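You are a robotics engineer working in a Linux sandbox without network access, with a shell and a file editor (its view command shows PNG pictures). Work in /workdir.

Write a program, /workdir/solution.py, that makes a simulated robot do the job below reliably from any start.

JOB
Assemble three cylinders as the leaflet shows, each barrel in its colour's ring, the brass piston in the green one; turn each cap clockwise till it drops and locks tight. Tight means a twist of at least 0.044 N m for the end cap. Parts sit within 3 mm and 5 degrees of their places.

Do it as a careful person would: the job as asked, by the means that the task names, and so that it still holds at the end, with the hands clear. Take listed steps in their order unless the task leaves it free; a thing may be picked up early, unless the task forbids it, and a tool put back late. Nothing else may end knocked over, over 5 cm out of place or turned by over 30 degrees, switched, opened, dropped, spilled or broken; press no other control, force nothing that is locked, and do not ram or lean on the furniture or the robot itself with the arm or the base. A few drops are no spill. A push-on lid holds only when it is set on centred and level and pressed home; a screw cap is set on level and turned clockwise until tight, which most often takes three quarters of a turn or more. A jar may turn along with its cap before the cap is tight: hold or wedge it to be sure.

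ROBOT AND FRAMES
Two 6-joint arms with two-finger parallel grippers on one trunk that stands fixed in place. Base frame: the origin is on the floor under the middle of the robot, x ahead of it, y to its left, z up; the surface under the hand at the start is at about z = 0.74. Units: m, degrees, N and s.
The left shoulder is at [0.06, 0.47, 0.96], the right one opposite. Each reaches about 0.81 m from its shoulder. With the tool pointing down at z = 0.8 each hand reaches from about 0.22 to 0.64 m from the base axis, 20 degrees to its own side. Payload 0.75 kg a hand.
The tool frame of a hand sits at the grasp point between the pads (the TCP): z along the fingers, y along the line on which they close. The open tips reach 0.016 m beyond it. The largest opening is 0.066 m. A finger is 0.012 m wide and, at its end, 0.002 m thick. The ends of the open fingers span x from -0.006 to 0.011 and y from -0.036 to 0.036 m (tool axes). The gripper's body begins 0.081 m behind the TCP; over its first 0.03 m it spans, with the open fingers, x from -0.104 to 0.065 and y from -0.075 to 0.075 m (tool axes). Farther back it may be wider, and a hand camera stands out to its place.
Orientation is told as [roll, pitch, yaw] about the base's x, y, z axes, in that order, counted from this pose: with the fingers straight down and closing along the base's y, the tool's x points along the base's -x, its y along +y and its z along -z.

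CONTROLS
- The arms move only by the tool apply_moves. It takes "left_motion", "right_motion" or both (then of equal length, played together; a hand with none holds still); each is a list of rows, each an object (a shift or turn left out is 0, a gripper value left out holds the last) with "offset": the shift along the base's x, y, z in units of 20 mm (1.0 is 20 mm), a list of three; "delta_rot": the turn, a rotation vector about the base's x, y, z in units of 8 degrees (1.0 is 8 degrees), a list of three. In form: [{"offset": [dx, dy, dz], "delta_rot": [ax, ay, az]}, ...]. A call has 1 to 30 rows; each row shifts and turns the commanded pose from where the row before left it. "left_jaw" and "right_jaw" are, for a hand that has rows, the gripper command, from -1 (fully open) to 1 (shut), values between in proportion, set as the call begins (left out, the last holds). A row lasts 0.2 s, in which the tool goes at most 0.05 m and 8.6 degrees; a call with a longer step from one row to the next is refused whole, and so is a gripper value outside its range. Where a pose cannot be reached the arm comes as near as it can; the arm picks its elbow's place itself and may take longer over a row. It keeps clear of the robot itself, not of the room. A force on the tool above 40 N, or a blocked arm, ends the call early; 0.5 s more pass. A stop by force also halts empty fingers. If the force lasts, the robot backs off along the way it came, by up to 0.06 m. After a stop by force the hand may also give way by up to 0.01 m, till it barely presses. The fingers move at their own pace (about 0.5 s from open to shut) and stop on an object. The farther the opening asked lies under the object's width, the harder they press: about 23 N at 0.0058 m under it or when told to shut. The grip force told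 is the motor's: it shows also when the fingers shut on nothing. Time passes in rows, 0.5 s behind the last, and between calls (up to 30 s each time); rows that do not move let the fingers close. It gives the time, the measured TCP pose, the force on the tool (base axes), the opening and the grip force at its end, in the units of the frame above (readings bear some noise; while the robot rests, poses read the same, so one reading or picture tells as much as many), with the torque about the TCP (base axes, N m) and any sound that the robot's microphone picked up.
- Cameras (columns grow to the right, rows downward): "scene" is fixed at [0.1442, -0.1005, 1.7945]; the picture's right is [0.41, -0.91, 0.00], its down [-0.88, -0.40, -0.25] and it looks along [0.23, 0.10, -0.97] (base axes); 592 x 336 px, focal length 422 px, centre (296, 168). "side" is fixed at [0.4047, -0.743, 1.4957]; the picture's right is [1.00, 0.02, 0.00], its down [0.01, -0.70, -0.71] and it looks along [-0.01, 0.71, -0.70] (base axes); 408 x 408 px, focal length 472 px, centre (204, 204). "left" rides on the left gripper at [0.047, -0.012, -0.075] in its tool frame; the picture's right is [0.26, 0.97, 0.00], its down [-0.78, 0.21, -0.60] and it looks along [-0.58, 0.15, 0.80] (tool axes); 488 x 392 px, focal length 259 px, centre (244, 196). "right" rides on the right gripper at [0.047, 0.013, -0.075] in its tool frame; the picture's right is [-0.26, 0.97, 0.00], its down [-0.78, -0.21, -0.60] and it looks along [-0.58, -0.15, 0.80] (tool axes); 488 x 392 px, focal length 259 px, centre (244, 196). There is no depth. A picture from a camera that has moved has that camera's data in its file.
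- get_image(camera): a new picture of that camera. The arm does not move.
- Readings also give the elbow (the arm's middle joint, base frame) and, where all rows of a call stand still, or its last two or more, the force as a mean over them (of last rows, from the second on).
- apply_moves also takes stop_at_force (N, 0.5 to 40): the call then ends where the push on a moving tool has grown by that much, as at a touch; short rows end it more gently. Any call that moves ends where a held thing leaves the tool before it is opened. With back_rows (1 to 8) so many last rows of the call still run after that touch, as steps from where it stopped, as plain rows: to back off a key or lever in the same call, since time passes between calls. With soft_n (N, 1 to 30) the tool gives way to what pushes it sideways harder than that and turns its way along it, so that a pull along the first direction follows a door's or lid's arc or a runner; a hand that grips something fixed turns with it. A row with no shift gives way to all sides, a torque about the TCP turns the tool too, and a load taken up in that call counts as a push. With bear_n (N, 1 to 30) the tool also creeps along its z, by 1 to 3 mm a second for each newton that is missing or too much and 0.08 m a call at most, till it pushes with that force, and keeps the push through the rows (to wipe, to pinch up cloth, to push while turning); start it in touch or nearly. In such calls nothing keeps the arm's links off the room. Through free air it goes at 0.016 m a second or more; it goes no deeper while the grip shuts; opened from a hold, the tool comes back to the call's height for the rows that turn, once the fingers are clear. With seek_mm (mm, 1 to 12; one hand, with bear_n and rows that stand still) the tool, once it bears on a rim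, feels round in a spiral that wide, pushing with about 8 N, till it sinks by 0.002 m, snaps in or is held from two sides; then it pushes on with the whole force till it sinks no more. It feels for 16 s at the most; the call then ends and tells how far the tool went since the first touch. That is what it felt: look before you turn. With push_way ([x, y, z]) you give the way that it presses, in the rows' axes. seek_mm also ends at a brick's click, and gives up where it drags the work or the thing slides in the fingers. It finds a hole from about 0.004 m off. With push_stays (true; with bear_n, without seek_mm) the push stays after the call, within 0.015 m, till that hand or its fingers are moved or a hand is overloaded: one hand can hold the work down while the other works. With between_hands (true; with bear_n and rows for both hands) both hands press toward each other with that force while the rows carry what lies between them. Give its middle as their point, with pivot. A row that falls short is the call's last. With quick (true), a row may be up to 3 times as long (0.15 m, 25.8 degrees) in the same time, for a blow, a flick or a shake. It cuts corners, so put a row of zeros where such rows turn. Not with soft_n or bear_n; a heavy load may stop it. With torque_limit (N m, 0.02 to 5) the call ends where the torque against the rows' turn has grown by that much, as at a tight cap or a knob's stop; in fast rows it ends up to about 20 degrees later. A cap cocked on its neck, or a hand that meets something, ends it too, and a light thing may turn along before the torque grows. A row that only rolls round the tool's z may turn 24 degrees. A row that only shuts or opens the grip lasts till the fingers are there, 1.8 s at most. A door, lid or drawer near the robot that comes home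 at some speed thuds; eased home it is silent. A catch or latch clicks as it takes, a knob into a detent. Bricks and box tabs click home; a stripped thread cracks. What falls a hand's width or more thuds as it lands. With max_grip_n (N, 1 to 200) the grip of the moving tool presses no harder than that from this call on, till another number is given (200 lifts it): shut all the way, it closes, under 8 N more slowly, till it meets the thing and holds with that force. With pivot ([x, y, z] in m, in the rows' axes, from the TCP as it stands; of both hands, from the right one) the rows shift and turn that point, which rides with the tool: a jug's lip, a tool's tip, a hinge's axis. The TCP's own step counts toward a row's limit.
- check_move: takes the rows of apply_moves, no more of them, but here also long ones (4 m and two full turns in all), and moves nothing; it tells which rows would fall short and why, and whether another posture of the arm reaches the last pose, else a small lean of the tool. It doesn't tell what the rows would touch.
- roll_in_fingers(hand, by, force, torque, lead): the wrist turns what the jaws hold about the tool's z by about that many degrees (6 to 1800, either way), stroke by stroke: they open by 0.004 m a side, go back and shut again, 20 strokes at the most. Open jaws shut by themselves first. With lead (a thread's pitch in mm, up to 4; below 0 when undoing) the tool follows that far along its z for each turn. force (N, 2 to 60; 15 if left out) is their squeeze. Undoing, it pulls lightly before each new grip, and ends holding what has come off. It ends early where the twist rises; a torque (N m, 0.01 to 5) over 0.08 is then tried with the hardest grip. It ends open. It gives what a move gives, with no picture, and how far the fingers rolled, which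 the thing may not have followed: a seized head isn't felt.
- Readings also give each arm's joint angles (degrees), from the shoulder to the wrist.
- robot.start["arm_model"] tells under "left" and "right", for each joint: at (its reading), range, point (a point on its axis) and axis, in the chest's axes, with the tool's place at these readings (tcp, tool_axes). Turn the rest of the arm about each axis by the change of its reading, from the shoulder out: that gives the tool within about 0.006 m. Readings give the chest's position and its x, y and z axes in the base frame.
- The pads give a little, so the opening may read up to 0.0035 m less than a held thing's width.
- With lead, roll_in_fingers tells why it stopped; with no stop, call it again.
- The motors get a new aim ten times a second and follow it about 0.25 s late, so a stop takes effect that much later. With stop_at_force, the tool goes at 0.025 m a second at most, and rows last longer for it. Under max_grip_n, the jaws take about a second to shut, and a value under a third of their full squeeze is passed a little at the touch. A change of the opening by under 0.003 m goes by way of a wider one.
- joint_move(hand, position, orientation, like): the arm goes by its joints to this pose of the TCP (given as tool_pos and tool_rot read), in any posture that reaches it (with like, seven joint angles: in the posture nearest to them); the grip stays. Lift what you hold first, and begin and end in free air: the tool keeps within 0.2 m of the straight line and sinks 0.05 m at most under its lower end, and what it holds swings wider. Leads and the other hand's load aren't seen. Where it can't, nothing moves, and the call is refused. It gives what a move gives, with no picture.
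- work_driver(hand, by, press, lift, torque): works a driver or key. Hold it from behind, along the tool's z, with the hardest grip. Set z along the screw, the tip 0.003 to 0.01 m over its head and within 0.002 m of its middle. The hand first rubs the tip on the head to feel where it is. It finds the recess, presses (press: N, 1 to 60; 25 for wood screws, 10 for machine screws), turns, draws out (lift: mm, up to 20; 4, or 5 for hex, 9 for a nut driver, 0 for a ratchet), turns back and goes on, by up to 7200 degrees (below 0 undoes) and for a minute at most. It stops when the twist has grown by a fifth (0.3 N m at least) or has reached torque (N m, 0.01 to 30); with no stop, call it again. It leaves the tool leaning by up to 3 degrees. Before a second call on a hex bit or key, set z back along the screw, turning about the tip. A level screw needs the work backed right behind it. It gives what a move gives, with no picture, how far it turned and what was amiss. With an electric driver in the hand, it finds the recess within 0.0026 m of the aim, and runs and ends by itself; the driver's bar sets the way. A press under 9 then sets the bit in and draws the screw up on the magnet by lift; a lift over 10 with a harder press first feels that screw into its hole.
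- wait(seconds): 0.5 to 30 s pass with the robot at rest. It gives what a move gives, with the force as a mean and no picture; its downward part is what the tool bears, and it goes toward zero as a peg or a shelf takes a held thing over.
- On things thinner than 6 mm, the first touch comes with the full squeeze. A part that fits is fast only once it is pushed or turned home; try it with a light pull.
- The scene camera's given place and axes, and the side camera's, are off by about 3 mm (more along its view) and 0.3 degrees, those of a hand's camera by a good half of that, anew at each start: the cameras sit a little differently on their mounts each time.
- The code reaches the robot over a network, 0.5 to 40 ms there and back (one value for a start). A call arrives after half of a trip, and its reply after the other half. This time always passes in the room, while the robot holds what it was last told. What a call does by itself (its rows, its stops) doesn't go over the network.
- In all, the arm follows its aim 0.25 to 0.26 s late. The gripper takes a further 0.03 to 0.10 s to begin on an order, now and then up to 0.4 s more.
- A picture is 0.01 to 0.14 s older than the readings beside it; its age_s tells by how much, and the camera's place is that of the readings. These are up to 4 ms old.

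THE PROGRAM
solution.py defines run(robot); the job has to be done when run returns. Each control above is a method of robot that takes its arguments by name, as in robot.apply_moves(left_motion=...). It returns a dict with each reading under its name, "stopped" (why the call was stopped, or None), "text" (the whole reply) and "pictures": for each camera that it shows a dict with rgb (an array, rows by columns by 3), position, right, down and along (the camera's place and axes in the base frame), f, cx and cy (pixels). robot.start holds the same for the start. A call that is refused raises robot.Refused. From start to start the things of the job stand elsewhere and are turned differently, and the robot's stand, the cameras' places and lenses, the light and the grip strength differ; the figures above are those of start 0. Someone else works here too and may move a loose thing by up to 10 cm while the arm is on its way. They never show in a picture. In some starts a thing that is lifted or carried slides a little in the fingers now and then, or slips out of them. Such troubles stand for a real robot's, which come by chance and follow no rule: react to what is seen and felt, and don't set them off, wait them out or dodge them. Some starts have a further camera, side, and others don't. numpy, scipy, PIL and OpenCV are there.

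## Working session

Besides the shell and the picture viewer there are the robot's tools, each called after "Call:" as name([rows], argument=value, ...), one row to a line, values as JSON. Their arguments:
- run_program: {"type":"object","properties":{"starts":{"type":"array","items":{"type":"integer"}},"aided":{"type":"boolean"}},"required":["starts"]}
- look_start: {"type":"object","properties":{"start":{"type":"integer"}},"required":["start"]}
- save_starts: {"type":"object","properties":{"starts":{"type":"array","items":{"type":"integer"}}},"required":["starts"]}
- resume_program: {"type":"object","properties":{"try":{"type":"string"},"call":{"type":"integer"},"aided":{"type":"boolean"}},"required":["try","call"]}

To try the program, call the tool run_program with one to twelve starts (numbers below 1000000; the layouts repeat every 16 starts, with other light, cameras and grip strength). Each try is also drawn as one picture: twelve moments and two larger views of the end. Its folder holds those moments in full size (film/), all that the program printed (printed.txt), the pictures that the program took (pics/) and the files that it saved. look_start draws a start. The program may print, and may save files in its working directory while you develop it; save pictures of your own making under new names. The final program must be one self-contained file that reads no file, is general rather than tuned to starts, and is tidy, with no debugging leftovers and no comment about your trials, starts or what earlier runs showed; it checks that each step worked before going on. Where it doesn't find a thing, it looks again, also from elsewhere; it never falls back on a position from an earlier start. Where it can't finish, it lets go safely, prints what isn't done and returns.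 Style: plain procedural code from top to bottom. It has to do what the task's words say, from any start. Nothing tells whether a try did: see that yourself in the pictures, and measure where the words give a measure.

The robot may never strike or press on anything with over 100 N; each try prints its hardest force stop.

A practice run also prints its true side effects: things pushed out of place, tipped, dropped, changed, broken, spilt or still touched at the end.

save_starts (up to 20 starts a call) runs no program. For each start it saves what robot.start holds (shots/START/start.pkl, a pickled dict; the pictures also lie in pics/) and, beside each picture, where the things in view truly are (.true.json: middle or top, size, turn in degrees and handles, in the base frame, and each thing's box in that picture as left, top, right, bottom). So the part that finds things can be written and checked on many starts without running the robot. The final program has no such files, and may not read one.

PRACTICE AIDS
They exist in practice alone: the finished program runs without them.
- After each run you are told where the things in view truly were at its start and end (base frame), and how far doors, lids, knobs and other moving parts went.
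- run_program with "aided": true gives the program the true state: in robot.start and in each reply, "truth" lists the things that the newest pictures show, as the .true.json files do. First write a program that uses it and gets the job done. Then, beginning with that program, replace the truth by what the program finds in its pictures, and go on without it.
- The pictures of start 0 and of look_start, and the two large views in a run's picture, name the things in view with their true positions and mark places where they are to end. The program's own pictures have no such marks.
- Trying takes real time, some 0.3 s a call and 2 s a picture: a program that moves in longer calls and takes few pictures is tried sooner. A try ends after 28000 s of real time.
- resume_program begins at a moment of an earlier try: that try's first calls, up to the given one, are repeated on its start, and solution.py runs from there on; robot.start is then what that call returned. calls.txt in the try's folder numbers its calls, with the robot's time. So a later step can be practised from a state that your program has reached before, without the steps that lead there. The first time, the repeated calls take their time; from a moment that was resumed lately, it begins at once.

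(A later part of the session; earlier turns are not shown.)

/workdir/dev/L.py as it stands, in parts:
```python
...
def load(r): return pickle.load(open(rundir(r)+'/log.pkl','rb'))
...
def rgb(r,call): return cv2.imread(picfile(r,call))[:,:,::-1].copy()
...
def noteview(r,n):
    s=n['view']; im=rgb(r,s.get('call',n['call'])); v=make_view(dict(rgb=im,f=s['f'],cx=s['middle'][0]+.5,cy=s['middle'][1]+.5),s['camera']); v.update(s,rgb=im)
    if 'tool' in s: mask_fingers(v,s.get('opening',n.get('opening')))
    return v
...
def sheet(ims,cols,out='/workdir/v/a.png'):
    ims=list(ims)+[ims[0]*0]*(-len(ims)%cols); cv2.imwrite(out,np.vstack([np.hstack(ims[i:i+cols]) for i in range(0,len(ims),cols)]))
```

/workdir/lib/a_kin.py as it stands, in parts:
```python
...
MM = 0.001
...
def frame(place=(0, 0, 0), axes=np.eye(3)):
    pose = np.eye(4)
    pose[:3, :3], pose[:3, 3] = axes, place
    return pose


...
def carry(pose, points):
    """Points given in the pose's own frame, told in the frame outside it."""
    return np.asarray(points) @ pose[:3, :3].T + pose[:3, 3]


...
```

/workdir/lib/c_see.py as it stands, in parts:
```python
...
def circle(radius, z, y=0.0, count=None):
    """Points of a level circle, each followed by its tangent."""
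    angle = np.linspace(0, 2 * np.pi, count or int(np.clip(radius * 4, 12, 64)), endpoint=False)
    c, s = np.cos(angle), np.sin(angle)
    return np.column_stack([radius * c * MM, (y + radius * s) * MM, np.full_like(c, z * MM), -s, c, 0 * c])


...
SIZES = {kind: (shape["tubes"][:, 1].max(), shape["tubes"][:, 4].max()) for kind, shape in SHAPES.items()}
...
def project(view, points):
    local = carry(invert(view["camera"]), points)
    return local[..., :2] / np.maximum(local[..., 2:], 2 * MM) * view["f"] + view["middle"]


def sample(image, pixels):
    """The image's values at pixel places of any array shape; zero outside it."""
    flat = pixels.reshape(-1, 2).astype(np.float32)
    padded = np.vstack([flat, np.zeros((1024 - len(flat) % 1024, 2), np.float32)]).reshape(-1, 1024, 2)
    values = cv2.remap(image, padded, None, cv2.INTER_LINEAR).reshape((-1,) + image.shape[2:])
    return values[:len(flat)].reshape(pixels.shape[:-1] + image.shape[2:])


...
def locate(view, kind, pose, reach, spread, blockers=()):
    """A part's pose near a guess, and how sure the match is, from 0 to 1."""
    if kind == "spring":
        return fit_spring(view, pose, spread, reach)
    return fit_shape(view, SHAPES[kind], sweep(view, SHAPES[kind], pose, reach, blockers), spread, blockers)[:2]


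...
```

Call:
run_program(starts=[16,17,18,19,20,22,23,24,25,26,27,28], aided=true)

```text
start 16: the program ran to its end; ended at 90 s after 40 calls; force stops 0; side effects: none; picture: runs/020_start16/film.png
truly, at the start (base frame, m): wide-bore barrel middle [0.414, 0.263, 0.752], turned 66.0 degrees; large piston middle [0.331, -0.089, 0.751], turned -131.0 degrees; coil spring middle [0.522, -0.215, 0.748], turned 28.0 degrees; narrow-bore barrel middle [0.373, 0.155, 0.752], turned 6.0 degrees; small piston middle [0.389, -0.115, 0.751], turned -68.0 degrees; coil spring middle [0.65, -0.359, 0.748], turned 99.0 degrees; wide-bore barrel middle [0.388, 0.06, 0.752], turned 67.0 degrees; large piston middle [0.544, -0.128, 0.751], turned 85.0 degrees; coil spring middle [0.563, -0.186, 0.748], turned -47.0 degrees; end cap middle [0.398, -0.223, 0.764], turned -102.0 degrees; end cap middle [0.386, -0.28, 0.764], turned -67.0 degrees; end cap middle [0.374, -0.337, 0.764], turned -32.0 degrees; cap stand middle [0.386, -0.28, 0.752], turned -102.0 degrees; red tape gun middle [0.459, 0.419, 0.769], turned 10.0 degrees; small parts tray middle [0.52, -0.325, 0.744], turned -90.0 degrees; leaflet middle [0.735, -0.088, 0.873], turned -92.0 degrees
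truly, at the end (base frame, m): wide-bore barrel middle [0.414, 0.263, 0.752], turned 66.0 degrees; large piston middle [0.331, -0.089, 0.751], turned -131.0 degrees; narrow-bore barrel middle [0.373, 0.155, 0.752], turned 6.0 degrees; small piston middle [0.389, -0.115, 0.751], turned -68.0 degrees; coil spring middle [0.65, -0.359, 0.748], turned 99.0 degrees; wide-bore barrel middle [0.388, 0.06, 0.752], turned 67.0 degrees; large piston middle [0.544, -0.128, 0.751], turned 85.0 degrees; coil spring middle [0.563, -0.186, 0.748], turned -47.0 degrees; end cap middle [0.398, -0.223, 0.764], turned -102.0 degrees; end cap middle [0.386, -0.28, 0.764], turned -67.0 degrees; end cap middle [0.374, -0.337, 0.764], turned -32.0 degrees; cap stand middle [0.386, -0.28, 0.752], turned -102.0 degrees; small parts tray middle [0.52, -0.325, 0.744], turned -90.0 degrees; red tape gun middle [0.459, 0.419, 0.769], turned 10.0 degrees; leaflet middle [0.735, -0.088, 0.873], turned -92.0 degrees; brown carton right wall middle [0.445, 0.65, 0.744], turned to 2.0 degrees (shut 90.0, open 0.0)
truly, parts that move: brown carton right bottom flap turns from 90 (shut) to 0 (open) degrees: -0 at the start, -0 to -0 on the way, -0 at the end; brown carton right wall turns from 90 (shut) to 0 (open) degrees: 2 at the start, 2 to 2 on the way, 2 at the end; brown carton back bottom flap turns from 90 (shut) to 0 (open) degrees: 0 at the start, 0 to 0 on the way, 0 at the end
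calls 40 real 42 cpu 2

start 17: the program ran to its end; ended at 92 s after 40 calls; force stops 0; side effects: none; picture: runs/020_start17/film.png
truly, at the start (base frame, m): wide-bore barrel middle [0.451, -0.089, 0.752], turned -165.0 degrees; large piston middle [0.382, -0.148, 0.751], turned 88.0 degrees; coil spring middle [0.585, 0.034, 0.748], turned -6.0 degrees; narrow-bore barrel middle [0.381, 0.039, 0.752], turned -120.0 degrees; small piston middle [0.734, -0.235, 0.751], turned 76.0 degrees; coil spring middle [0.5, -0.217, 0.75], turned -150.0 degrees; wide-bore barrel middle [0.42, 0.206, 0.752], turned 21.0 degrees; large piston middle [0.439, 0.032, 0.751], turned 10.0 degrees; coil spring middle [0.363, -0.276, 0.748], turned -123.0 degrees; end cap middle [0.433, -0.232, 0.764], turned -91.0 degrees; end cap middle [0.432, -0.29, 0.764], turned -56.0 degrees; end cap middle [0.431, -0.348, 0.764], turned -21.0 degrees; cap stand middle [0.432, -0.29, 0.752], turned -91.0 degrees; small parts tray middle [0.57, -0.325, 0.744], turned -90.0 degrees; red tape gun middle [0.509, 0.419, 0.769], turned 10.0 degrees
truly, at the end (base frame, m): wide-bore barrel middle [0.451, -0.089, 0.752], turned -165.0 degrees; large piston middle [0.382, -0.148, 0.751], turned 88.0 degrees; coil spring middle [0.585, 0.034, 0.748], turned -6.0 degrees; narrow-bore barrel middle [0.381, 0.039, 0.752], turned -120.0 degrees; small piston middle [0.734, -0.235, 0.751], turned 76.0 degrees; coil spring middle [0.5, -0.217, 0.75], turned -150.0 degrees; wide-bore barrel middle [0.42, 0.206, 0.752], turned 21.0 degrees; large piston middle [0.439, 0.032, 0.751], turned 10.0 degrees; end cap middle [0.433, -0.232, 0.764], turned -91.0 degrees; end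 cap middle [0.432, -0.29, 0.764], turned -56.0 degrees; end cap middle [0.431, -0.348, 0.764], turned -21.0 degrees; cap stand middle [0.432, -0.29, 0.752], turned -91.0 degrees; small parts tray middle [0.57, -0.325, 0.744], turned -90.0 degrees; red tape gun middle [0.509, 0.419, 0.769], turned 10.0 degrees; leaflet middle [0.75, 0.006, 0.873], turned -89.0 degrees; brown carton back bottom flap middle [0.409, 0.685, 0.751], turned to 0.0 degrees (shut 90.0, open 0.0)
truly, parts that move: brown carton right bottom flap turns from 90 (shut) to 0 (open) degrees: -0 at the start, -0 to -0 on the way, -0 at the end; brown carton back bottom flap turns from 90 (shut) to 0 (open) degrees: 0 at the start, 0 to 0 on the way, 0 at the end; brown carton right wall turns from 90 (shut) to 0 (open) degrees: 2 at the start, 2 to 2 on the way, 2 at the end
calls 40 real 37 cpu 3

start 18: the program ran to its end; ended at 89 s after 40 calls; force stops 0; side effects: none; picture: runs/020_start18/film.png
truly, at the start (base frame, m): wide-bore barrel middle [0.375, 0.156, 0.752], turned 2.0 degrees; large piston middle [0.595, -0.12, 0.751], turned -62.0 degrees; coil spring middle [0.59, -0.005, 0.748], turned 91.0 degrees; narrow-bore barrel middle [0.383, -0.021, 0.752], turned 120.0 degrees; small piston middle [0.563, -0.043, 0.751], turned 163.0 degrees; coil spring middle [0.645, -0.236, 0.748], turned 140.0 degrees; wide-bore barrel middle [0.536, 0.131, 0.752], turned 111.0 degrees; large piston middle [0.591, 0.092, 0.751], turned -151.0 degrees; coil spring middle [0.325, -0.093, 0.748], turned 35.0 degrees; end cap middle [0.43, -0.177, 0.764], turned -96.0 degrees; end cap middle [0.424, -0.235, 0.764], turned -61.0 degrees; end cap middle [0.419,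 -0.293, 0.764], turned -26.0 degrees; cap stand middle [0.424, -0.235, 0.752], turned -96.0 degrees; small parts tray middle [0.52, -0.225, 0.744], turned -90.0 degrees; red tape gun middle [0.459, 0.519, 0.769], turned 10.0 degrees; leaflet middle [0.766, 0.086, 0.873], turned -82.0 degrees
truly, at the end (base frame, m): wide-bore barrel middle [0.375, 0.156, 0.752], turned 2.0 degrees; large piston middle [0.595, -0.12, 0.751], turned -62.0 degrees; coil spring middle [0.59, -0.005, 0.748], turned 91.0 degrees; narrow-bore barrel middle [0.35, 0.072, 0.752], turned 120.0 degrees; small piston middle [0.563, -0.043, 0.751], turned 163.0 degrees; coil spring middle [0.645, -0.236, 0.748], turned 140.0 degrees; wide-bore barrel middle [0.536, 0.131, 0.752], turned 111.0 degrees; large piston middle [0.591, 0.092, 0.751], turned -151.0 degrees; coil spring middle [0.325, -0.093, 0.748], turned 35.0 degrees; end cap middle [0.43, -0.177, 0.764], turned -96.0 degrees; end cap middle [0.424, -0.235, 0.764], turned -61.0 degrees; end cap middle [0.419, -0.293, 0.764], turned -26.0 degrees; cap stand middle [0.424, -0.235, 0.752], turned -96.0 degrees; small parts tray middle [0.52, -0.225, 0.744], turned -90.0 degrees; red tape gun middle [0.459, 0.519, 0.769], turned 10.0 degrees; leaflet middle [0.766, 0.086, 0.873], turned -82.0 degrees
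truly, parts that move: brown carton right wall turns from 90 (shut) to 0 (open) degrees: 2 at the start, 2 to 2 on the way, 2 at the end
calls 40 real 42 cpu 2

start 19: the program ran to its end; ended at 93 s after 40 calls; force stops 0; side effects: none; picture: runs/020_start19/film.png
truly, at the start (base frame, m): wide-bore barrel middle [0.271, 0.23, 0.752], turned -122.0 degrees; large piston middle [0.285, -0.163, 0.751], turned 89.0 degrees; coil spring middle [0.301, -0.027, 0.748], turned -106.0 degrees; narrow-bore barrel middle [0.358, 0.161, 0.752], turned -130.0 degrees; small piston middle [0.653, -0.324, 0.751], turned -165.0 degrees; coil spring middle [0.469, -0.134, 0.748], turned 21.0 degrees; wide-bore barrel middle [0.512, -0.033, 0.752], turned 161.0 degrees; large piston middle [0.234, -0.198, 0.751], turned 130.0 degrees; coil spring middle [0.504, -0.228, 0.748], turned 5.0 degrees; end cap middle [0.315, -0.223, 0.764], turned -76.0 degrees; end cap middle [0.329, -0.279, 0.764], turned -41.0 degrees; end cap middle [0.342, -0.335, 0.764], turned -6.0 degrees; cap stand middle [0.329, -0.279, 0.752], turned -76.0 degrees; small parts tray middle [0.47, -0.325, 0.744], turned -90.0 degrees; red tape gun middle [0.409, 0.419, 0.769], turned 10.0 degrees; leaflet middle [0.706, -0.033, 0.873], turned -92.0 degrees
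truly, at the end (base frame, m): wide-bore barrel middle [0.271, 0.23, 0.752], turned -122.0 degrees; large piston middle [0.285, -0.163, 0.751], turned 89.0 degrees; coil spring middle [0.301, -0.027, 0.748], turned -106.0 degrees; narrow-bore barrel middle [0.358, 0.161, 0.752], turned -130.0 degrees; small piston middle [0.653, -0.324, 0.751], turned -165.0 degrees; coil spring middle [0.469, -0.134, 0.748], turned 21.0 degrees; wide-bore barrel middle [0.512, -0.033, 0.752], turned 161.0 degrees; large piston middle [0.234, -0.198, 0.751], turned 130.0 degrees; coil spring middle [0.504, -0.228, 0.748], turned 5.0 degrees; end cap middle [0.315, -0.223, 0.764], turned -76.0 degrees; end cap middle [0.329, -0.279, 0.764], turned -41.0 degrees; end cap middle [0.342, -0.335, 0.764], turned -6.0 degrees; cap stand middle [0.329, -0.279, 0.752], turned -76.0 degrees; small parts tray middle [0.47, -0.325, 0.744], turned -90.0 degrees; red tape gun middle [0.409, 0.419, 0.769], turned 10.0 degrees; leaflet middle [0.706, -0.033, 0.873], turned -92.0 degrees
truly, parts that move: brown carton right wall turns from 90 (shut) to 0 (open) degrees: 2 at the start, 2 to 2 on the way, 2 at the end; brown carton back wall turns from 90 (shut) to 0 (open) degrees: 178 at the start, 178 to 178 on the way, 178 at the end; brown carton back bottom flap turns from 90 (shut) to 0 (open) degrees: 0 at the start, 0 to 0 on the way, 0 at the end
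calls 40 real 42 cpu 3

start 20: the program ran to its end; ended at 87 s after 40 calls; force stops 0; side effects: none; picture: runs/020_start20/film.png
truly, at the start (base frame, m): wide-bore barrel middle [0.533, -0.058, 0.752], turned 108.0 degrees; large piston middle [0.415, 0.05, 0.751], turned 60.0 degrees; coil spring middle [0.514, -0.135, 0.748], turned -40.0 degrees; narrow-bore barrel middle [0.38, 0.294, 0.752], turned -123.0 degrees; small piston middle [0.336, -0.002, 0.751], turned 100.0 degrees; coil spring middle [0.594, -0.172, 0.75], turned 30.0 degrees; wide-bore barrel middle [0.387, 0.206, 0.752], turned -31.0 degrees; large piston middle [0.419, -0.099, 0.751], turned 39.0 degrees; coil spring middle [0.293, -0.125, 0.748], turned -6.0 degrees; end cap middle [0.388, -0.167, 0.764], turned -76.0 degrees; end cap middle [0.403, -0.223, 0.764], turned -41.0 degrees; end cap middle [0.417, -0.279, 0.764], turned -6.0 degrees; cap stand middle [0.403, -0.223, 0.752], turned -76.0 degrees; small parts tray middle [0.528, -0.239, 0.744], turned -95.0 degrees; red tape gun middle [0.459, 0.519, 0.769], turned 10.0 degrees; black lead middle [0.378, -0.475, 0.743]
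truly, at the end (base frame, m): wide-bore barrel middle [0.533, -0.058, 0.752], turned 108.0 degrees; large piston middle [0.415, 0.05, 0.751], turned 60.0 degrees; coil spring middle [0.514, -0.135, 0.748], turned -40.0 degrees; narrow-bore barrel middle [0.38, 0.294, 0.752], turned -123.0 degrees; small piston middle [0.336, -0.002, 0.751], turned 100.0 degrees; coil spring middle [0.594, -0.172, 0.75], turned 30.0 degrees; wide-bore barrel middle [0.387, 0.206, 0.752], turned -31.0 degrees; large piston middle [0.419, -0.099, 0.751], turned 39.0 degrees; end cap middle [0.388, -0.167, 0.764], turned -76.0 degrees; end cap middle [0.403, -0.223, 0.764], turned -41.0 degrees; end cap middle [0.417, -0.279, 0.764], turned -6.0 degrees; cap stand middle [0.403, -0.223, 0.752], turned -76.0 degrees; small parts tray middle [0.528, -0.239, 0.744], turned -95.0 degrees; red tape gun middle [0.459, 0.519, 0.769], turned 10.0 degrees; leaflet middle [0.748, 0.045, 0.873], turned -93.0 degrees; black plug middle [0.505, -0.451, 0.746], turned -90.0 degrees
calls 40 real 45 cpu 3

start 22: the program ran to its end; ended at 90 s after 40 calls; force stops 0; side effects: none; picture: runs/020_start22/film.png
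truly, at the start (base frame, m): wide-bore barrel middle [0.586, -0.059, 0.752], turned 178.0 degrees; large piston middle [0.525, -0.108, 0.751], turned 75.0 degrees; coil spring middle [0.41, 0.045, 0.748], turned 141.0 degrees; narrow-bore barrel middle [0.308, -0.073, 0.752], turned -87.0 degrees; small piston middle [0.387, -0.298, 0.751], turned 52.0 degrees; coil spring middle [0.418, -0.175, 0.748], turned 9.0 degrees; wide-bore barrel middle [0.351, 0.045, 0.752], turned -71.0 degrees; large piston middle [0.723, -0.351, 0.751], turned -25.0 degrees; coil spring middle [0.419, -0.212, 0.748], turned 40.0 degrees; end cap middle [0.324, -0.173, 0.764], turned -101.0 degrees; end cap middle [0.313, -0.23, 0.764], turned -66.0 degrees; end cap middle [0.302, -0.287, 0.764], turned -31.0 degrees; cap stand middle [0.313, -0.23, 0.752], turned -101.0 degrees; small parts tray middle [0.52, -0.325, 0.744], turned -90.0 degrees; red tape gun middle [0.459, 0.419, 0.769], turned 10.0 degrees
truly, at the end (base frame, m): wide-bore barrel middle [0.586, -0.059, 0.752], turned 178.0 degrees; large piston middle [0.525, -0.108, 0.751], turned 75.0 degrees; coil spring middle [0.41, 0.045, 0.748], turned 141.0 degrees; narrow-bore barrel middle [0.308, -0.073, 0.752], turned -87.0 degrees; small piston middle [0.387, -0.298, 0.751], turned 52.0 degrees; coil spring middle [0.418, -0.175, 0.748], turned 9.0 degrees; wide-bore barrel middle [0.351, 0.045, 0.752], turned -71.0 degrees; large piston middle [0.723, -0.351, 0.751], turned -25.0 degrees; coil spring middle [0.419, -0.212, 0.748], turned 40.0 degrees; end cap middle [0.324, -0.173, 0.764], turned -101.0 degrees; end cap middle [0.313, -0.23, 0.764], turned -66.0 degrees; end cap middle [0.302, -0.287, 0.764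], turned -31.0 degrees; cap stand middle [0.313, -0.23, 0.752], turned -101.0 degrees; small parts tray middle [0.52, -0.325, 0.744], turned -90.0 degrees; red tape gun middle [0.459, 0.419, 0.769], turned 10.0 degrees; leaflet middle [0.769, -0.033, 0.873], turned -77.0 degrees
truly, parts that move: brown carton back bottom flap turns from 90 (shut) to 0 (open) degrees: 0 at the start, 0 to 0 on the way, 0 at the end; brown carton back wall turns from 90 (shut) to 0 (open) degrees: 178 at the start, 178 to 178 on the way, 178 at the end
calls 40 real 46 cpu 2

start 23: the program ran to its end; ended at 93 s after 40 calls; force stops 0; side effects: none; picture: runs/020_start23/film.png
truly, at the start (base frame, m): wide-bore barrel middle [0.445, 0.066, 0.752], turned 87.0 degrees; large piston middle [0.194, -0.32, 0.751], turned -65.0 degrees; coil spring middle [0.261, -0.139, 0.748], turned 90.0 degrees; narrow-bore barrel middle [0.305, -0.033, 0.752], turned 53.0 degrees; small piston middle [0.42, -0.236, 0.751], turned 70.0 degrees; coil spring middle [0.473, -0.068, 0.748], turned -165.0 degrees; wide-bore barrel middle [0.306, 0.093, 0.752], turned 38.0 degrees; large piston middle [0.26, -0.227, 0.751], turned -28.0 degrees; coil spring middle [0.558, -0.381, 0.748], turned 85.0 degrees; end cap middle [0.271, -0.33, 0.764], turned -93.0 degrees; end cap middle [0.268, -0.388, 0.764], turned -58.0 degrees; end cap middle [0.265, -0.446, 0.764], turned -23.0 degrees; small parts tray middle [0.42, -0.375, 0.744], turned -90.0 degrees; cap stand middle [0.268, -0.388, 0.752], turned -93.0 degrees; leaflet middle [0.649, -0.101, 0.873], turned -107.0 degrees; red tape gun middle [0.359, 0.369, 0.769], turned 10.0 degrees
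truly, at the end (base frame, m): wide-bore barrel middle [0.445, 0.066, 0.752], turned 87.0 degrees; large piston middle [0.194, -0.32, 0.751], turned -65.0 degrees; coil spring middle [0.261, -0.139, 0.748], turned 90.0 degrees; narrow-bore barrel middle [0.305, -0.033, 0.752], turned 53.0 degrees; small piston middle [0.42, -0.236, 0.751], turned 70.0 degrees; coil spring middle [0.473, -0.068, 0.748], turned -165.0 degrees; wide-bore barrel middle [0.306, 0.093, 0.752], turned 38.0 degrees; large piston middle [0.26, -0.227, 0.751], turned -28.0 degrees; coil spring middle [0.558, -0.381, 0.748], turned 85.0 degrees; end cap middle [0.271, -0.33, 0.764], turned -93.0 degrees; end cap middle [0.268, -0.388, 0.764], turned -58.0 degrees; end cap middle [0.265, -0.446, 0.764], turned -23.0 degrees; cap stand middle [0.268, -0.388, 0.752], turned -93.0 degrees; small parts tray middle [0.42, -0.375, 0.744], turned -90.0 degrees; red tape gun middle [0.359, 0.369, 0.769], turned 10.0 degrees; leaflet middle [0.649, -0.101, 0.873], turned -107.0 degrees
truly, parts that move: brown carton back wall turns from 90 (shut) to 0 (open) degrees: 178 at the start, 178 to 178 on the way, 178 at the end; brown carton back top flap turns from 90 (shut) to 0 (open) degrees: 0 at the start, 0 to 0 on the way, 0 at the end
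calls 40 real 41 cpu 3

start 24: the program ran to its end; ended at 90 s after 40 calls; force stops 0; side effects: none; picture: runs/020_start24/film.png
truly, at the start (base frame, m): wide-bore barrel middle [0.428, 0.194, 0.752], turned -62.0 degrees; large piston middle [0.569, -0.061, 0.751], turned -128.0 degrees; coil spring middle [0.371, -0.024, 0.748], turned -176.0 degrees; narrow-bore barrel middle [0.382, 0.034, 0.752], turned 59.0 degrees; small piston middle [0.589, -0.159, 0.751], turned 53.0 degrees; coil spring middle [0.501, -0.172, 0.748], turned -50.0 degrees; wide-bore barrel middle [0.409, -0.087, 0.752], turned 164.0 degrees; large piston middle [0.54, -0.162, 0.751], turned 165.0 degrees; coil spring middle [0.438, -0.326, 0.748], turned -55.0 degrees; end cap middle [0.311, -0.188, 0.764], turned -69.0 degrees; end cap middle [0.332, -0.242, 0.764], turned -34.0 degrees; end cap middle [0.352, -0.297, 0.764], turned 1.0 degrees; cap stand middle [0.332, -0.242, 0.752], turned -69.0 degrees; small parts tray middle [0.52, -0.275, 0.744], turned -90.0 degrees; red tape gun middle [0.459, 0.469, 0.769], turned 10.0 degrees
truly, at the end (base frame, m): wide-bore barrel middle [0.428, 0.194, 0.752], turned -62.0 degrees; large piston middle [0.569, -0.061, 0.751], turned -128.0 degrees; coil spring middle [0.371, -0.024, 0.748], turned -176.0 degrees; narrow-bore barrel middle [0.382, 0.034, 0.752], turned 59.0 degrees; small piston middle [0.589, -0.159, 0.751], turned 53.0 degrees; coil spring middle [0.501, -0.172, 0.748], turned -50.0 degrees; wide-bore barrel middle [0.409, -0.087, 0.752], turned 164.0 degrees; large piston middle [0.54, -0.162, 0.751], turned 165.0 degrees; coil spring middle [0.438, -0.326, 0.748], turned -55.0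 degrees; end cap middle [0.311, -0.188, 0.764], turned -69.0 degrees; end cap middle [0.332, -0.242, 0.764], turned -34.0 degrees; end cap middle [0.352, -0.297, 0.764], turned 1.0 degrees; cap stand middle [0.332, -0.242, 0.752], turned -69.0 degrees; small parts tray middle [0.52, -0.275, 0.744], turned -90.0 degrees; red tape gun middle [0.459, 0.469, 0.769], turned 10.0 degrees; leaflet middle [0.763, 0.008, 0.873], turned -81.0 degrees
truly, parts that move: brown carton back bottom flap turns from 90 (shut) to 0 (open) degrees: 0 at the start, 0 to 0 on the way, 0 at the end
calls 40 real 45 cpu 3

start 25: the program ran to its end; ended at 90 s after 40 calls; force stops 0; side effects: none; picture: runs/020_start25/film.png
truly, at the start (base frame, m): wide-bore barrel middle [0.598, 0.338, 0.752], turned -121.0 degrees; large piston middle [0.293, -0.039, 0.751], turned -56.0 degrees; coil spring middle [0.392, -0.13, 0.748], turned 160.0 degrees; narrow-bore barrel middle [0.36, -0.017, 0.752], turned -38.0 degrees; small piston middle [0.566, -0.073, 0.751], turned -62.0 degrees; coil spring middle [0.54, -0.029, 0.748], turned -175.0 degrees; wide-bore barrel middle [0.381, 0.094, 0.752], turned -7.0 degrees; large piston middle [0.449, -0.17, 0.754], turned -148.0 degrees; coil spring middle [0.59, -0.147, 0.748], turned 107.0 degrees; end cap middle [0.364, -0.19, 0.764], turned -114.0 degrees; end cap middle [0.341, -0.243, 0.764], turned -79.0 degrees; end cap middle [0.318, -0.297, 0.764], turned -44.0 degrees; cap stand middle [0.341, -0.243, 0.752], turned -114.0 degrees; small parts tray middle [0.52, -0.275, 0.744], turned -90.0 degrees; leaflet middle [0.731, -0.134, 0.873], turned -95.0 degrees; red tape gun middle [0.459, 0.469,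 0.769], turned 10.0 degrees
truly, at the end (base frame, m): wide-bore barrel middle [0.598, 0.338, 0.752], turned -121.0 degrees; large piston middle [0.293, -0.039, 0.751], turned -56.0 degrees; coil spring middle [0.392, -0.13, 0.748], turned 160.0 degrees; narrow-bore barrel middle [0.36, -0.017, 0.752], turned -38.0 degrees; small piston middle [0.566, -0.073, 0.751], turned -62.0 degrees; coil spring middle [0.54, -0.029, 0.748], turned -175.0 degrees; wide-bore barrel middle [0.381, 0.094, 0.752], turned -7.0 degrees; large piston middle [0.449, -0.17, 0.754], turned -148.0 degrees; coil spring middle [0.59, -0.147, 0.748], turned 107.0 degrees; end cap middle [0.364, -0.19, 0.764], turned -114.0 degrees; end cap middle [0.341, -0.243, 0.764], turned -79.0 degrees; end cap middle [0.318, -0.297, 0.764], turned -44.0 degrees; cap stand middle [0.341, -0.243, 0.752], turned -114.0 degrees; small parts tray middle [0.52, -0.275, 0.744], turned -90.0 degrees; red tape gun middle [0.459, 0.469, 0.769], turned 10.0 degrees; leaflet middle [0.731, -0.134, 0.873], turned -95.0 degrees
truly, parts that move: brown carton back bottom flap turns from 90 (shut) to 0 (open) degrees: 0 at the start, 0 to 0 on the way, 0 at the end
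calls 40 real 39 cpu 3

start 26: the program ran to its end; ended at 89 s after 40 calls; force stops 0; side effects: none; picture: runs/020_start26/film.png
truly, at the start (base frame, m): wide-bore barrel middle [0.537, 0.06, 0.752], turned 130.0 degrees; large piston middle [0.415, -0.14, 0.751], turned 113.0 degrees; coil spring middle [0.589, -0.24, 0.748], turned 28.0 degrees; narrow-bore barrel middle [0.372, 0.158, 0.752], turned -30.0 degrees; small piston middle [0.327, -0.111, 0.751], turned -144.0 degrees; coil spring middle [0.691, -0.235, 0.748], turned 41.0 degrees; wide-bore barrel middle [0.316, -0.06, 0.752], turned -8.0 degrees; large piston middle [0.517, -0.163, 0.751], turned -164.0 degrees; coil spring middle [0.545, -0.082, 0.748], turned 59.0 degrees; end cap middle [0.364, -0.197, 0.764], turned -110.0 degrees; end cap middle [0.344, -0.251, 0.764], turned -75.0 degrees; end cap middle [0.324, -0.306, 0.764], turned -40.0 degrees; cap stand middle [0.344, -0.251, 0.752], turned -110.0 degrees; small parts tray middle [0.52, -0.275, 0.744], turned -90.0 degrees; black plug middle [0.505, -0.501, 0.746], turned -90.0 degrees; black lead middle [0.378, -0.525, 0.743]
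truly, at the end (base frame, m): wide-bore barrel middle [0.537, 0.06, 0.752], turned 130.0 degrees; large piston middle [0.415, -0.14, 0.751], turned 113.0 degrees; coil spring middle [0.589, -0.24, 0.748], turned 28.0 degrees; narrow-bore barrel middle [0.372, 0.158, 0.752], turned -30.0 degrees; small piston middle [0.327, -0.111, 0.751], turned -144.0 degrees; coil spring middle [0.691, -0.235, 0.748], turned 41.0 degrees; wide-bore barrel middle [0.316, -0.06, 0.752], turned -8.0 degrees; large piston middle [0.517, -0.163, 0.751], turned -164.0 degrees; coil spring middle [0.545, -0.082, 0.748], turned 59.0 degrees; end cap middle [0.364, -0.197, 0.764], turned -110.0 degrees; end cap middle [0.344, -0.251, 0.764], turned -75.0 degrees; end cap middle [0.324, -0.306, 0.764], turned -40.0 degrees; cap stand middle [0.344, -0.251, 0.752], turned -110.0 degrees; small parts tray middle [0.52, -0.275, 0.744], turned -90.0 degrees; red tape gun middle [0.459, 0.469, 0.769], turned 10.0 degrees; leaflet middle [0.73, 0.042, 0.873], turned -87.0 degrees
truly, parts that move: brown carton right bottom flap turns from 90 (shut) to 0 (open) degrees: -0 at the start, -0 to -0 on the way, -0 at the end
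calls 40 real 45 cpu 3

start 27: the program ran to its end; ended at 90 s after 40 calls; force stops 0; side effects: none; picture: runs/020_start27/film.png
truly, at the start (base frame, m): wide-bore barrel middle [0.601, 0.026, 0.752], turned -43.0 degrees; large piston middle [0.364, 0.081, 0.751], turned -100.0 degrees; coil spring middle [0.479, -0.068, 0.748], turned -14.0 degrees; narrow-bore barrel middle [0.433, 0.115, 0.752], turned 66.0 degrees; small piston middle [0.68, -0.235, 0.751], turned 164.0 degrees; coil spring middle [0.584, 0.095, 0.748], turned -136.0 degrees; wide-bore barrel middle [0.598, 0.235, 0.752], turned -15.0 degrees; large piston middle [0.408, -0.043, 0.751], turned -13.0 degrees; coil spring middle [0.597, -0.042, 0.748], turned -123.0 degrees; end cap middle [0.426, -0.104, 0.764], turned -91.0 degrees; end cap middle [0.424, -0.162, 0.764], turned -56.0 degrees; end cap middle [0.423, -0.22, 0.764], turned -21.0 degrees; cap stand middle [0.424, -0.162, 0.752], turned -91.0 degrees; small parts tray middle [0.57, -0.175, 0.744], turned -90.0 degrees; red tape gun middle [0.509, 0.569, 0.769], turned 10.0 degrees; leaflet middle [0.767, 0.117, 0.873], turned -87.0 degrees
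truly, at the end (base frame, m): wide-bore barrel middle [0.601, 0.026, 0.752], turned -43.0 degrees; large piston middle [0.364, 0.081, 0.751], turned -100.0 degrees; coil spring middle [0.479, -0.068, 0.748], turned -14.0 degrees; narrow-bore barrel middle [0.433, 0.115, 0.752], turned 66.0 degrees; small piston middle [0.68, -0.235, 0.751], turned 164.0 degrees; coil spring middle [0.584, 0.095, 0.748], turned -136.0 degrees; wide-bore barrel middle [0.598, 0.235, 0.752], turned -15.0 degrees; large piston middle [0.408, -0.043, 0.751], turned -13.0 degrees; coil spring middle [0.597, -0.042, 0.748], turned -123.0 degrees; end cap middle [0.426, -0.104, 0.764], turned -91.0 degrees; end cap middle [0.424, -0.162, 0.764], turned -56.0 degrees; end cap middle [0.423, -0.22, 0.764], turned -21.0 degrees; cap stand middle [0.424, -0.162, 0.752], turned -91.0 degrees; small parts tray middle [0.57, -0.175, 0.744], turned -90.0 degrees; leaflet middle [0.767, 0.117, 0.873], turned -87.0 degrees; black plug middle [0.555, -0.401, 0.746], turned -90.0 degrees
calls 40 real 41 cpu 2

start 28: the program ran to its end; ended at 90 s after 40 calls; force stops 0; side effects: none; picture: runs/020_start28/film.png
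truly, at the start (base frame, m): wide-bore barrel middle [0.269, 0.268, 0.752], turned 118.0 degrees; large piston middle [0.25, -0.283, 0.751], turned -1.0 degrees; coil spring middle [0.326, -0.095, 0.748], turned -52.0 degrees; narrow-bore barrel middle [0.285, 0.101, 0.752], turned 163.0 degrees; small piston middle [0.544, -0.081, 0.751], turned -173.0 degrees; wide-bore barrel middle [0.512, -0.026, 0.752], turned 76.0 degrees; large piston middle [0.498, -0.14, 0.751], turned -143.0 degrees; coil spring middle [0.319, -0.138, 0.748], turned -176.0 degrees; end cap middle [0.334, -0.205, 0.764], turned -84.0 degrees; end cap middle [0.34, -0.262, 0.764], turned -49.0 degrees; end cap middle [0.346, -0.32, 0.764], turned -14.0 degrees; cap stand middle [0.34, -0.262, 0.752], turned -84.0 degrees; small parts tray middle [0.47, -0.275, 0.744], turned -90.0 degrees; leaflet middle [0.722, -0.018, 0.873], turned -94.0 degrees; black plug middle [0.455, -0.501, 0.746], turned -90.0 degrees; black lead middle [0.328, -0.525, 0.743]
truly, at the end (base frame, m): wide-bore barrel middle [0.269, 0.268, 0.752], turned 118.0 degrees; large piston middle [0.25, -0.283, 0.751], turned -1.0 degrees; coil spring middle [0.326, -0.095, 0.748], turned -52.0 degrees; narrow-bore barrel middle [0.285, 0.101, 0.752], turned 163.0 degrees; small piston middle [0.544, -0.081, 0.751], turned -173.0 degrees; wide-bore barrel middle [0.512, -0.026, 0.752], turned 76.0 degrees; large piston middle [0.498, -0.14, 0.751], turned -143.0 degrees; coil spring middle [0.319, -0.138, 0.748], turned -176.0 degrees; end cap middle [0.334, -0.205, 0.764], turned -84.0 degrees; end cap middle [0.34, -0.262, 0.764], turned -49.0 degrees; end cap middle [0.346, -0.32, 0.764], turned -14.0 degrees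; cap stand middle [0.34, -0.262, 0.752], turned -84.0 degrees; small parts tray middle [0.47, -0.275, 0.744], turned -90.0 degrees; red tape gun middle [0.409, 0.469, 0.769], turned 10.0 degrees; leaflet middle [0.722, -0.018, 0.873], turned -94.0 degrees; black plug middle [0.455, -0.501, 0.746], turned -90.0 degrees
truly, parts that move: brown carton back wall turns from 90 (shut) to 0 (open) degrees: 178 at the start, 178 to 178 on the way, 178 at the end
calls 40 real 42 cpu 3
```

```bash
cd /workdir; for d in runs/020_*; do echo $d $(grep -c "  jig" $d/dbg.txt) $(grep "  jig" $d/dbg.txt | awk '{print $4}' | sort | head -2) $(grep -h "cam\|skip\|\] jig" $d/dbg.txt | cut -d' ' -f2-3); done; rm -f v/a.png; cd dev; python3 - <<'EOF'
from L import *
ims=[]
for r in ('020_start19','020_start25'):
    for n in load(r)['notes']:
        if n['tag']=='high': ims.append(rgb(r,n['view']['call'])[:,:,::-1])
sheet(ims[:9],3)
EOF
```

```text
runs/020_start16 12 0.89 0.90 jig False cam True cam True
runs/020_start17 11 0.83 0.87 jig False cam True cam True
runs/020_start18 12 0.44 0.78 jig [0.47 cam True cam True
runs/020_start19 13 0.88 0.88 jig [ cam True cam True
runs/020_start20 12 0.86 0.89 jig False cam True cam True
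runs/020_start22 6 0.89 0.89 jig [ cam True cam True
runs/020_start23 11 0.57 0.86 jig False cam True cam True
runs/020_start24 12 0.88 0.88 jig False cam True cam True
runs/020_start25 11 0.12 0.17 jig [ cam True cam True
runs/020_start26 12 0.88 0.88 jig [ cam True cam True
runs/020_start27 8 0.88 0.89 jig [0.52 cam True cam True
runs/020_start28 12 0.88 0.88 jig False cam True cam True
```

View /workdir/v/a.png

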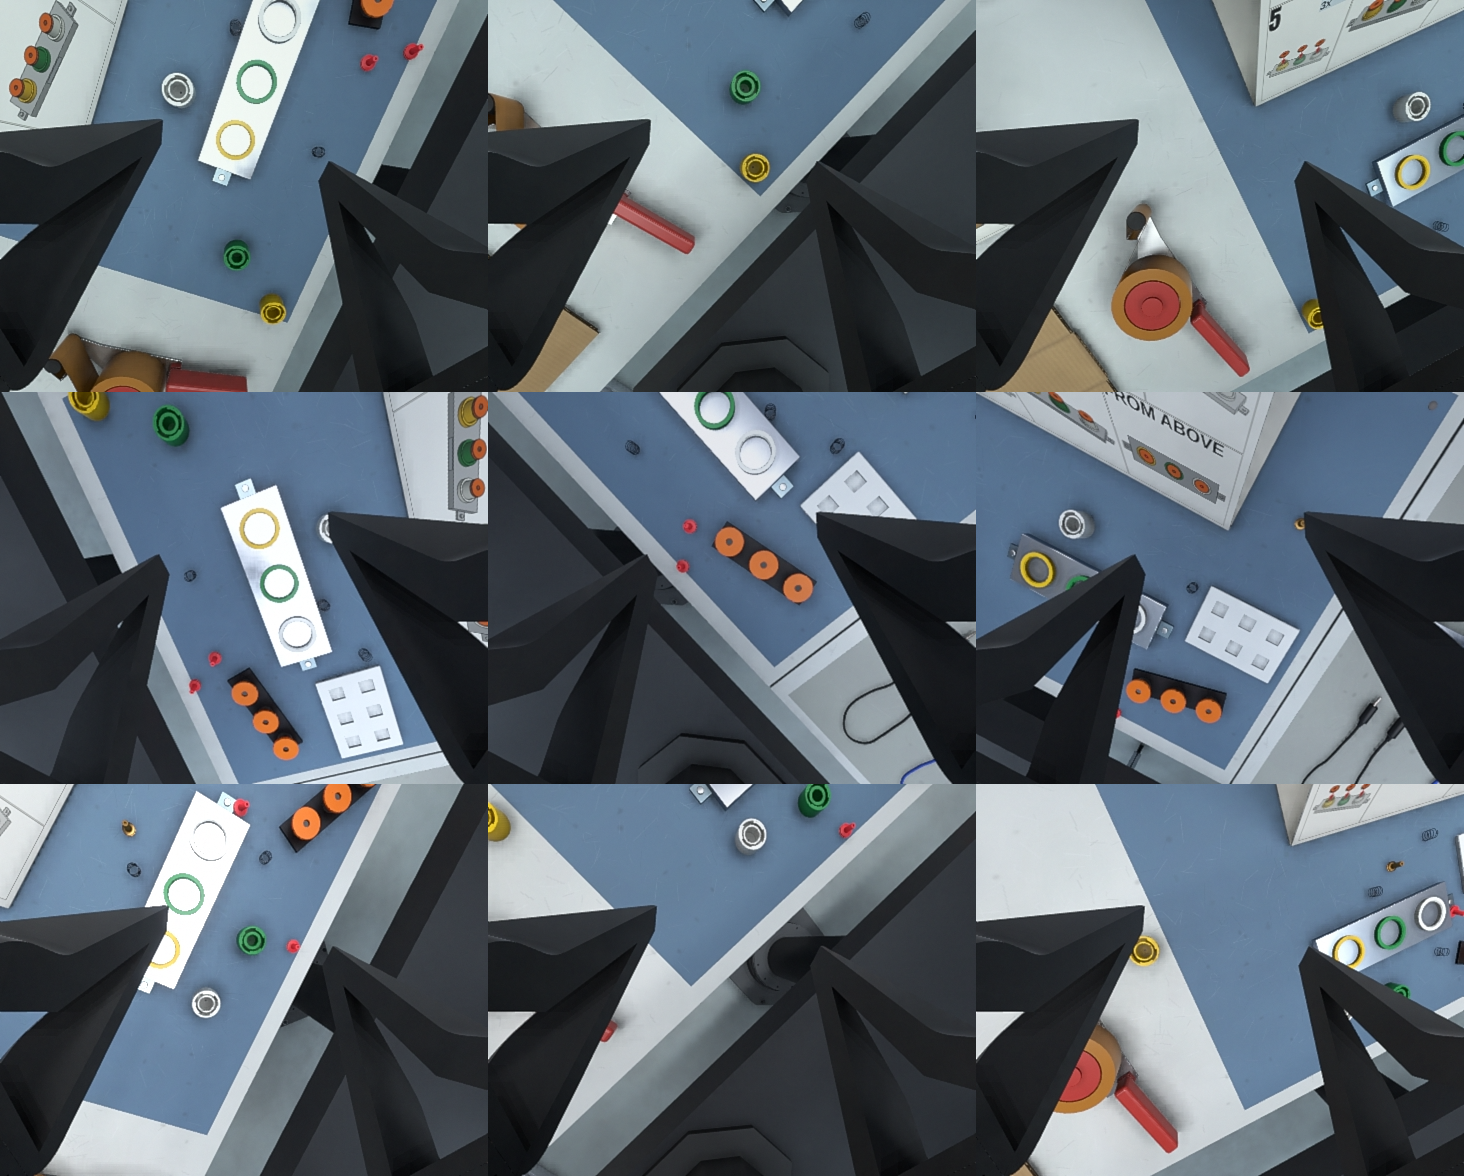

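```bash
cd /workdir; rm -f v/a.png; cd dev; python3 - <<'EOF'
from L import *
ims=[]
for s in (16,17,20,23,24,28):
    r='020_start%d'%s
    ims.append(cv2.resize(rgb(r,5)[:,:,::-1],None,fx=.7,fy=.7,interpolation=cv2.INTER_AREA))
sheet(ims,3)
for d in sorted(glob.glob('../runs/020*')): print(np.array(load(d)['start']['pictures']['scene']['position']),end=' ')
EOF
```

```text
[ 0.18 -0.18  1.8 ] [ 0.53 -0.01  1.76] [ 0.08 -0.    1.69] [ 0.12 -0.78  1.42] [0.39 0.21 1.76] [ 0.21 -0.73  1.56] [ 0.28 -0.09  1.78] [ 0.65 -0.13  1.69] [ 0.59 -0.52  1.58] [0.18 0.18 1.71] [0.26 0.32 1.71] [ 0.14 -0.16  1.79] 
```

View /workdir/v/a.png

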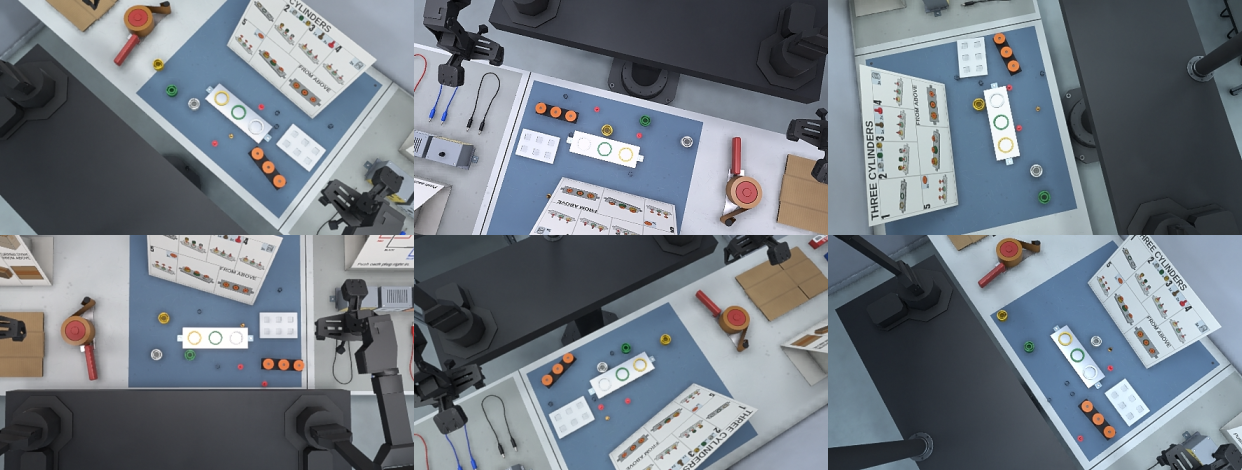

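```bash
cd /workdir/dev; cat >> L.py <<'EOF'
def truth_parts(D,call):
    """kind -> list of true things, as last seen up to this call"""
    out=[]
    for t in D['log'][call-1][2].get('truth',[]):
        k={'wide-bore barrel':'yellow barrel','narrow-bore barrel':'green barrel','large piston':'red piston','small piston':'brass piston','coil spring':'spring','end cap':'cap'}.get(t['name'])
        if k: out.append((k,np.array(t['centre'])-(0,0,SIZES[k][1]/2),t))
    return out
def all_truth(D,name):
    return [t for l in D['log'] if not isinstance(l[2],str) for t in l[2].get('truth',[]) if t['name']==name]
EOF
cat > t11.py <<'EOF'
from L import *
C={}
for r in sorted(glob.glob('../runs/020*')):
    D=load(r)
    for n in D['notes']:
        if n['tag'] not in('low','high'): continue
        v=noteview(r,n)
        im=np.log(v['image']+8); m=(im[...,2]-im[...,0]>.25)&(v['image'][...,2]>80)&(v['clear']>0)
        if m.sum()>5000: C.setdefault('mat',[]).append(np.median(v['image'][m],0))
        for k,p,t in truth_parts(D,v['call']):
            if k=='spring': continue
            P,s=locate(v,k,frame(p),8*MM,(3,3,1,.1,.1,.1))
            if s<.6: continue
            pts={'barrel':circle(18.8,25),'piston':circle(6,4.2),'cap':circle(12,8)}[k.split()[-1]][:,:3]
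            px=project(v,carry(P,pts)); ok=sample(v['clear'],px)>.99
            if ok.mean()<.7: continue
            c=np.median(sample(v['image'],px[ok]),0)
            if k=='yellow barrel' and c[2]>.75*c[0]: k='white barrel'
            C.setdefault(k,[]).append(c)
for k,c in C.items():
    c=np.array(c); l=np.log(c+8); print(f'{k:14}',len(c),'r-g',np.percentile(l[:,0]-l[:,1],[0,5,50,95,100]),'g-b',np.percentile(l[:,1]-l[:,2],[0,5,50,95,100]),'max',np.percentile(c.max(1),[0,50,100]))
EOF
python3 t11.py
```

```text
mat            168 r-g [-0.28 -0.27 -0.22 -0.18 -0.16] g-b [-0.24 -0.23 -0.19 -0.16 -0.15] max [104.42 140.22 189.25]
red piston     90 r-g [0.79 0.85 1.1  1.27 1.32] g-b [-0.19 -0.18 -0.13 -0.08 -0.06] max [126.68 205.7  250.1 ]
brass piston   41 r-g [-0.02  0.02  0.16  0.22  0.26] g-b [0.05 0.05 0.31 0.49 0.57] max [ 59.69 107.25 169.32]
yellow barrel  38 r-g [0.02 0.03 0.1  0.16 0.19] g-b [0.43 0.51 0.77 1.05 1.09] max [169.6  218.23 248.56]
green barrel   27 r-g [-0.98 -0.89 -0.66 -0.54 -0.46] g-b [0.21 0.24 0.32 0.47 0.54] max [ 86.66 132.5  168.61]
cap            80 r-g [0.4  0.44 0.55 0.63 0.64] g-b [0.4  0.47 0.68 0.91 0.96] max [164.93 233.16 254.9 ]
white barrel   34 r-g [-0.07 -0.07 -0.04  0.    0.02] g-b [-0.05 -0.04 -0.01  0.    0.01] max [186.89 225.01 250.16]
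```

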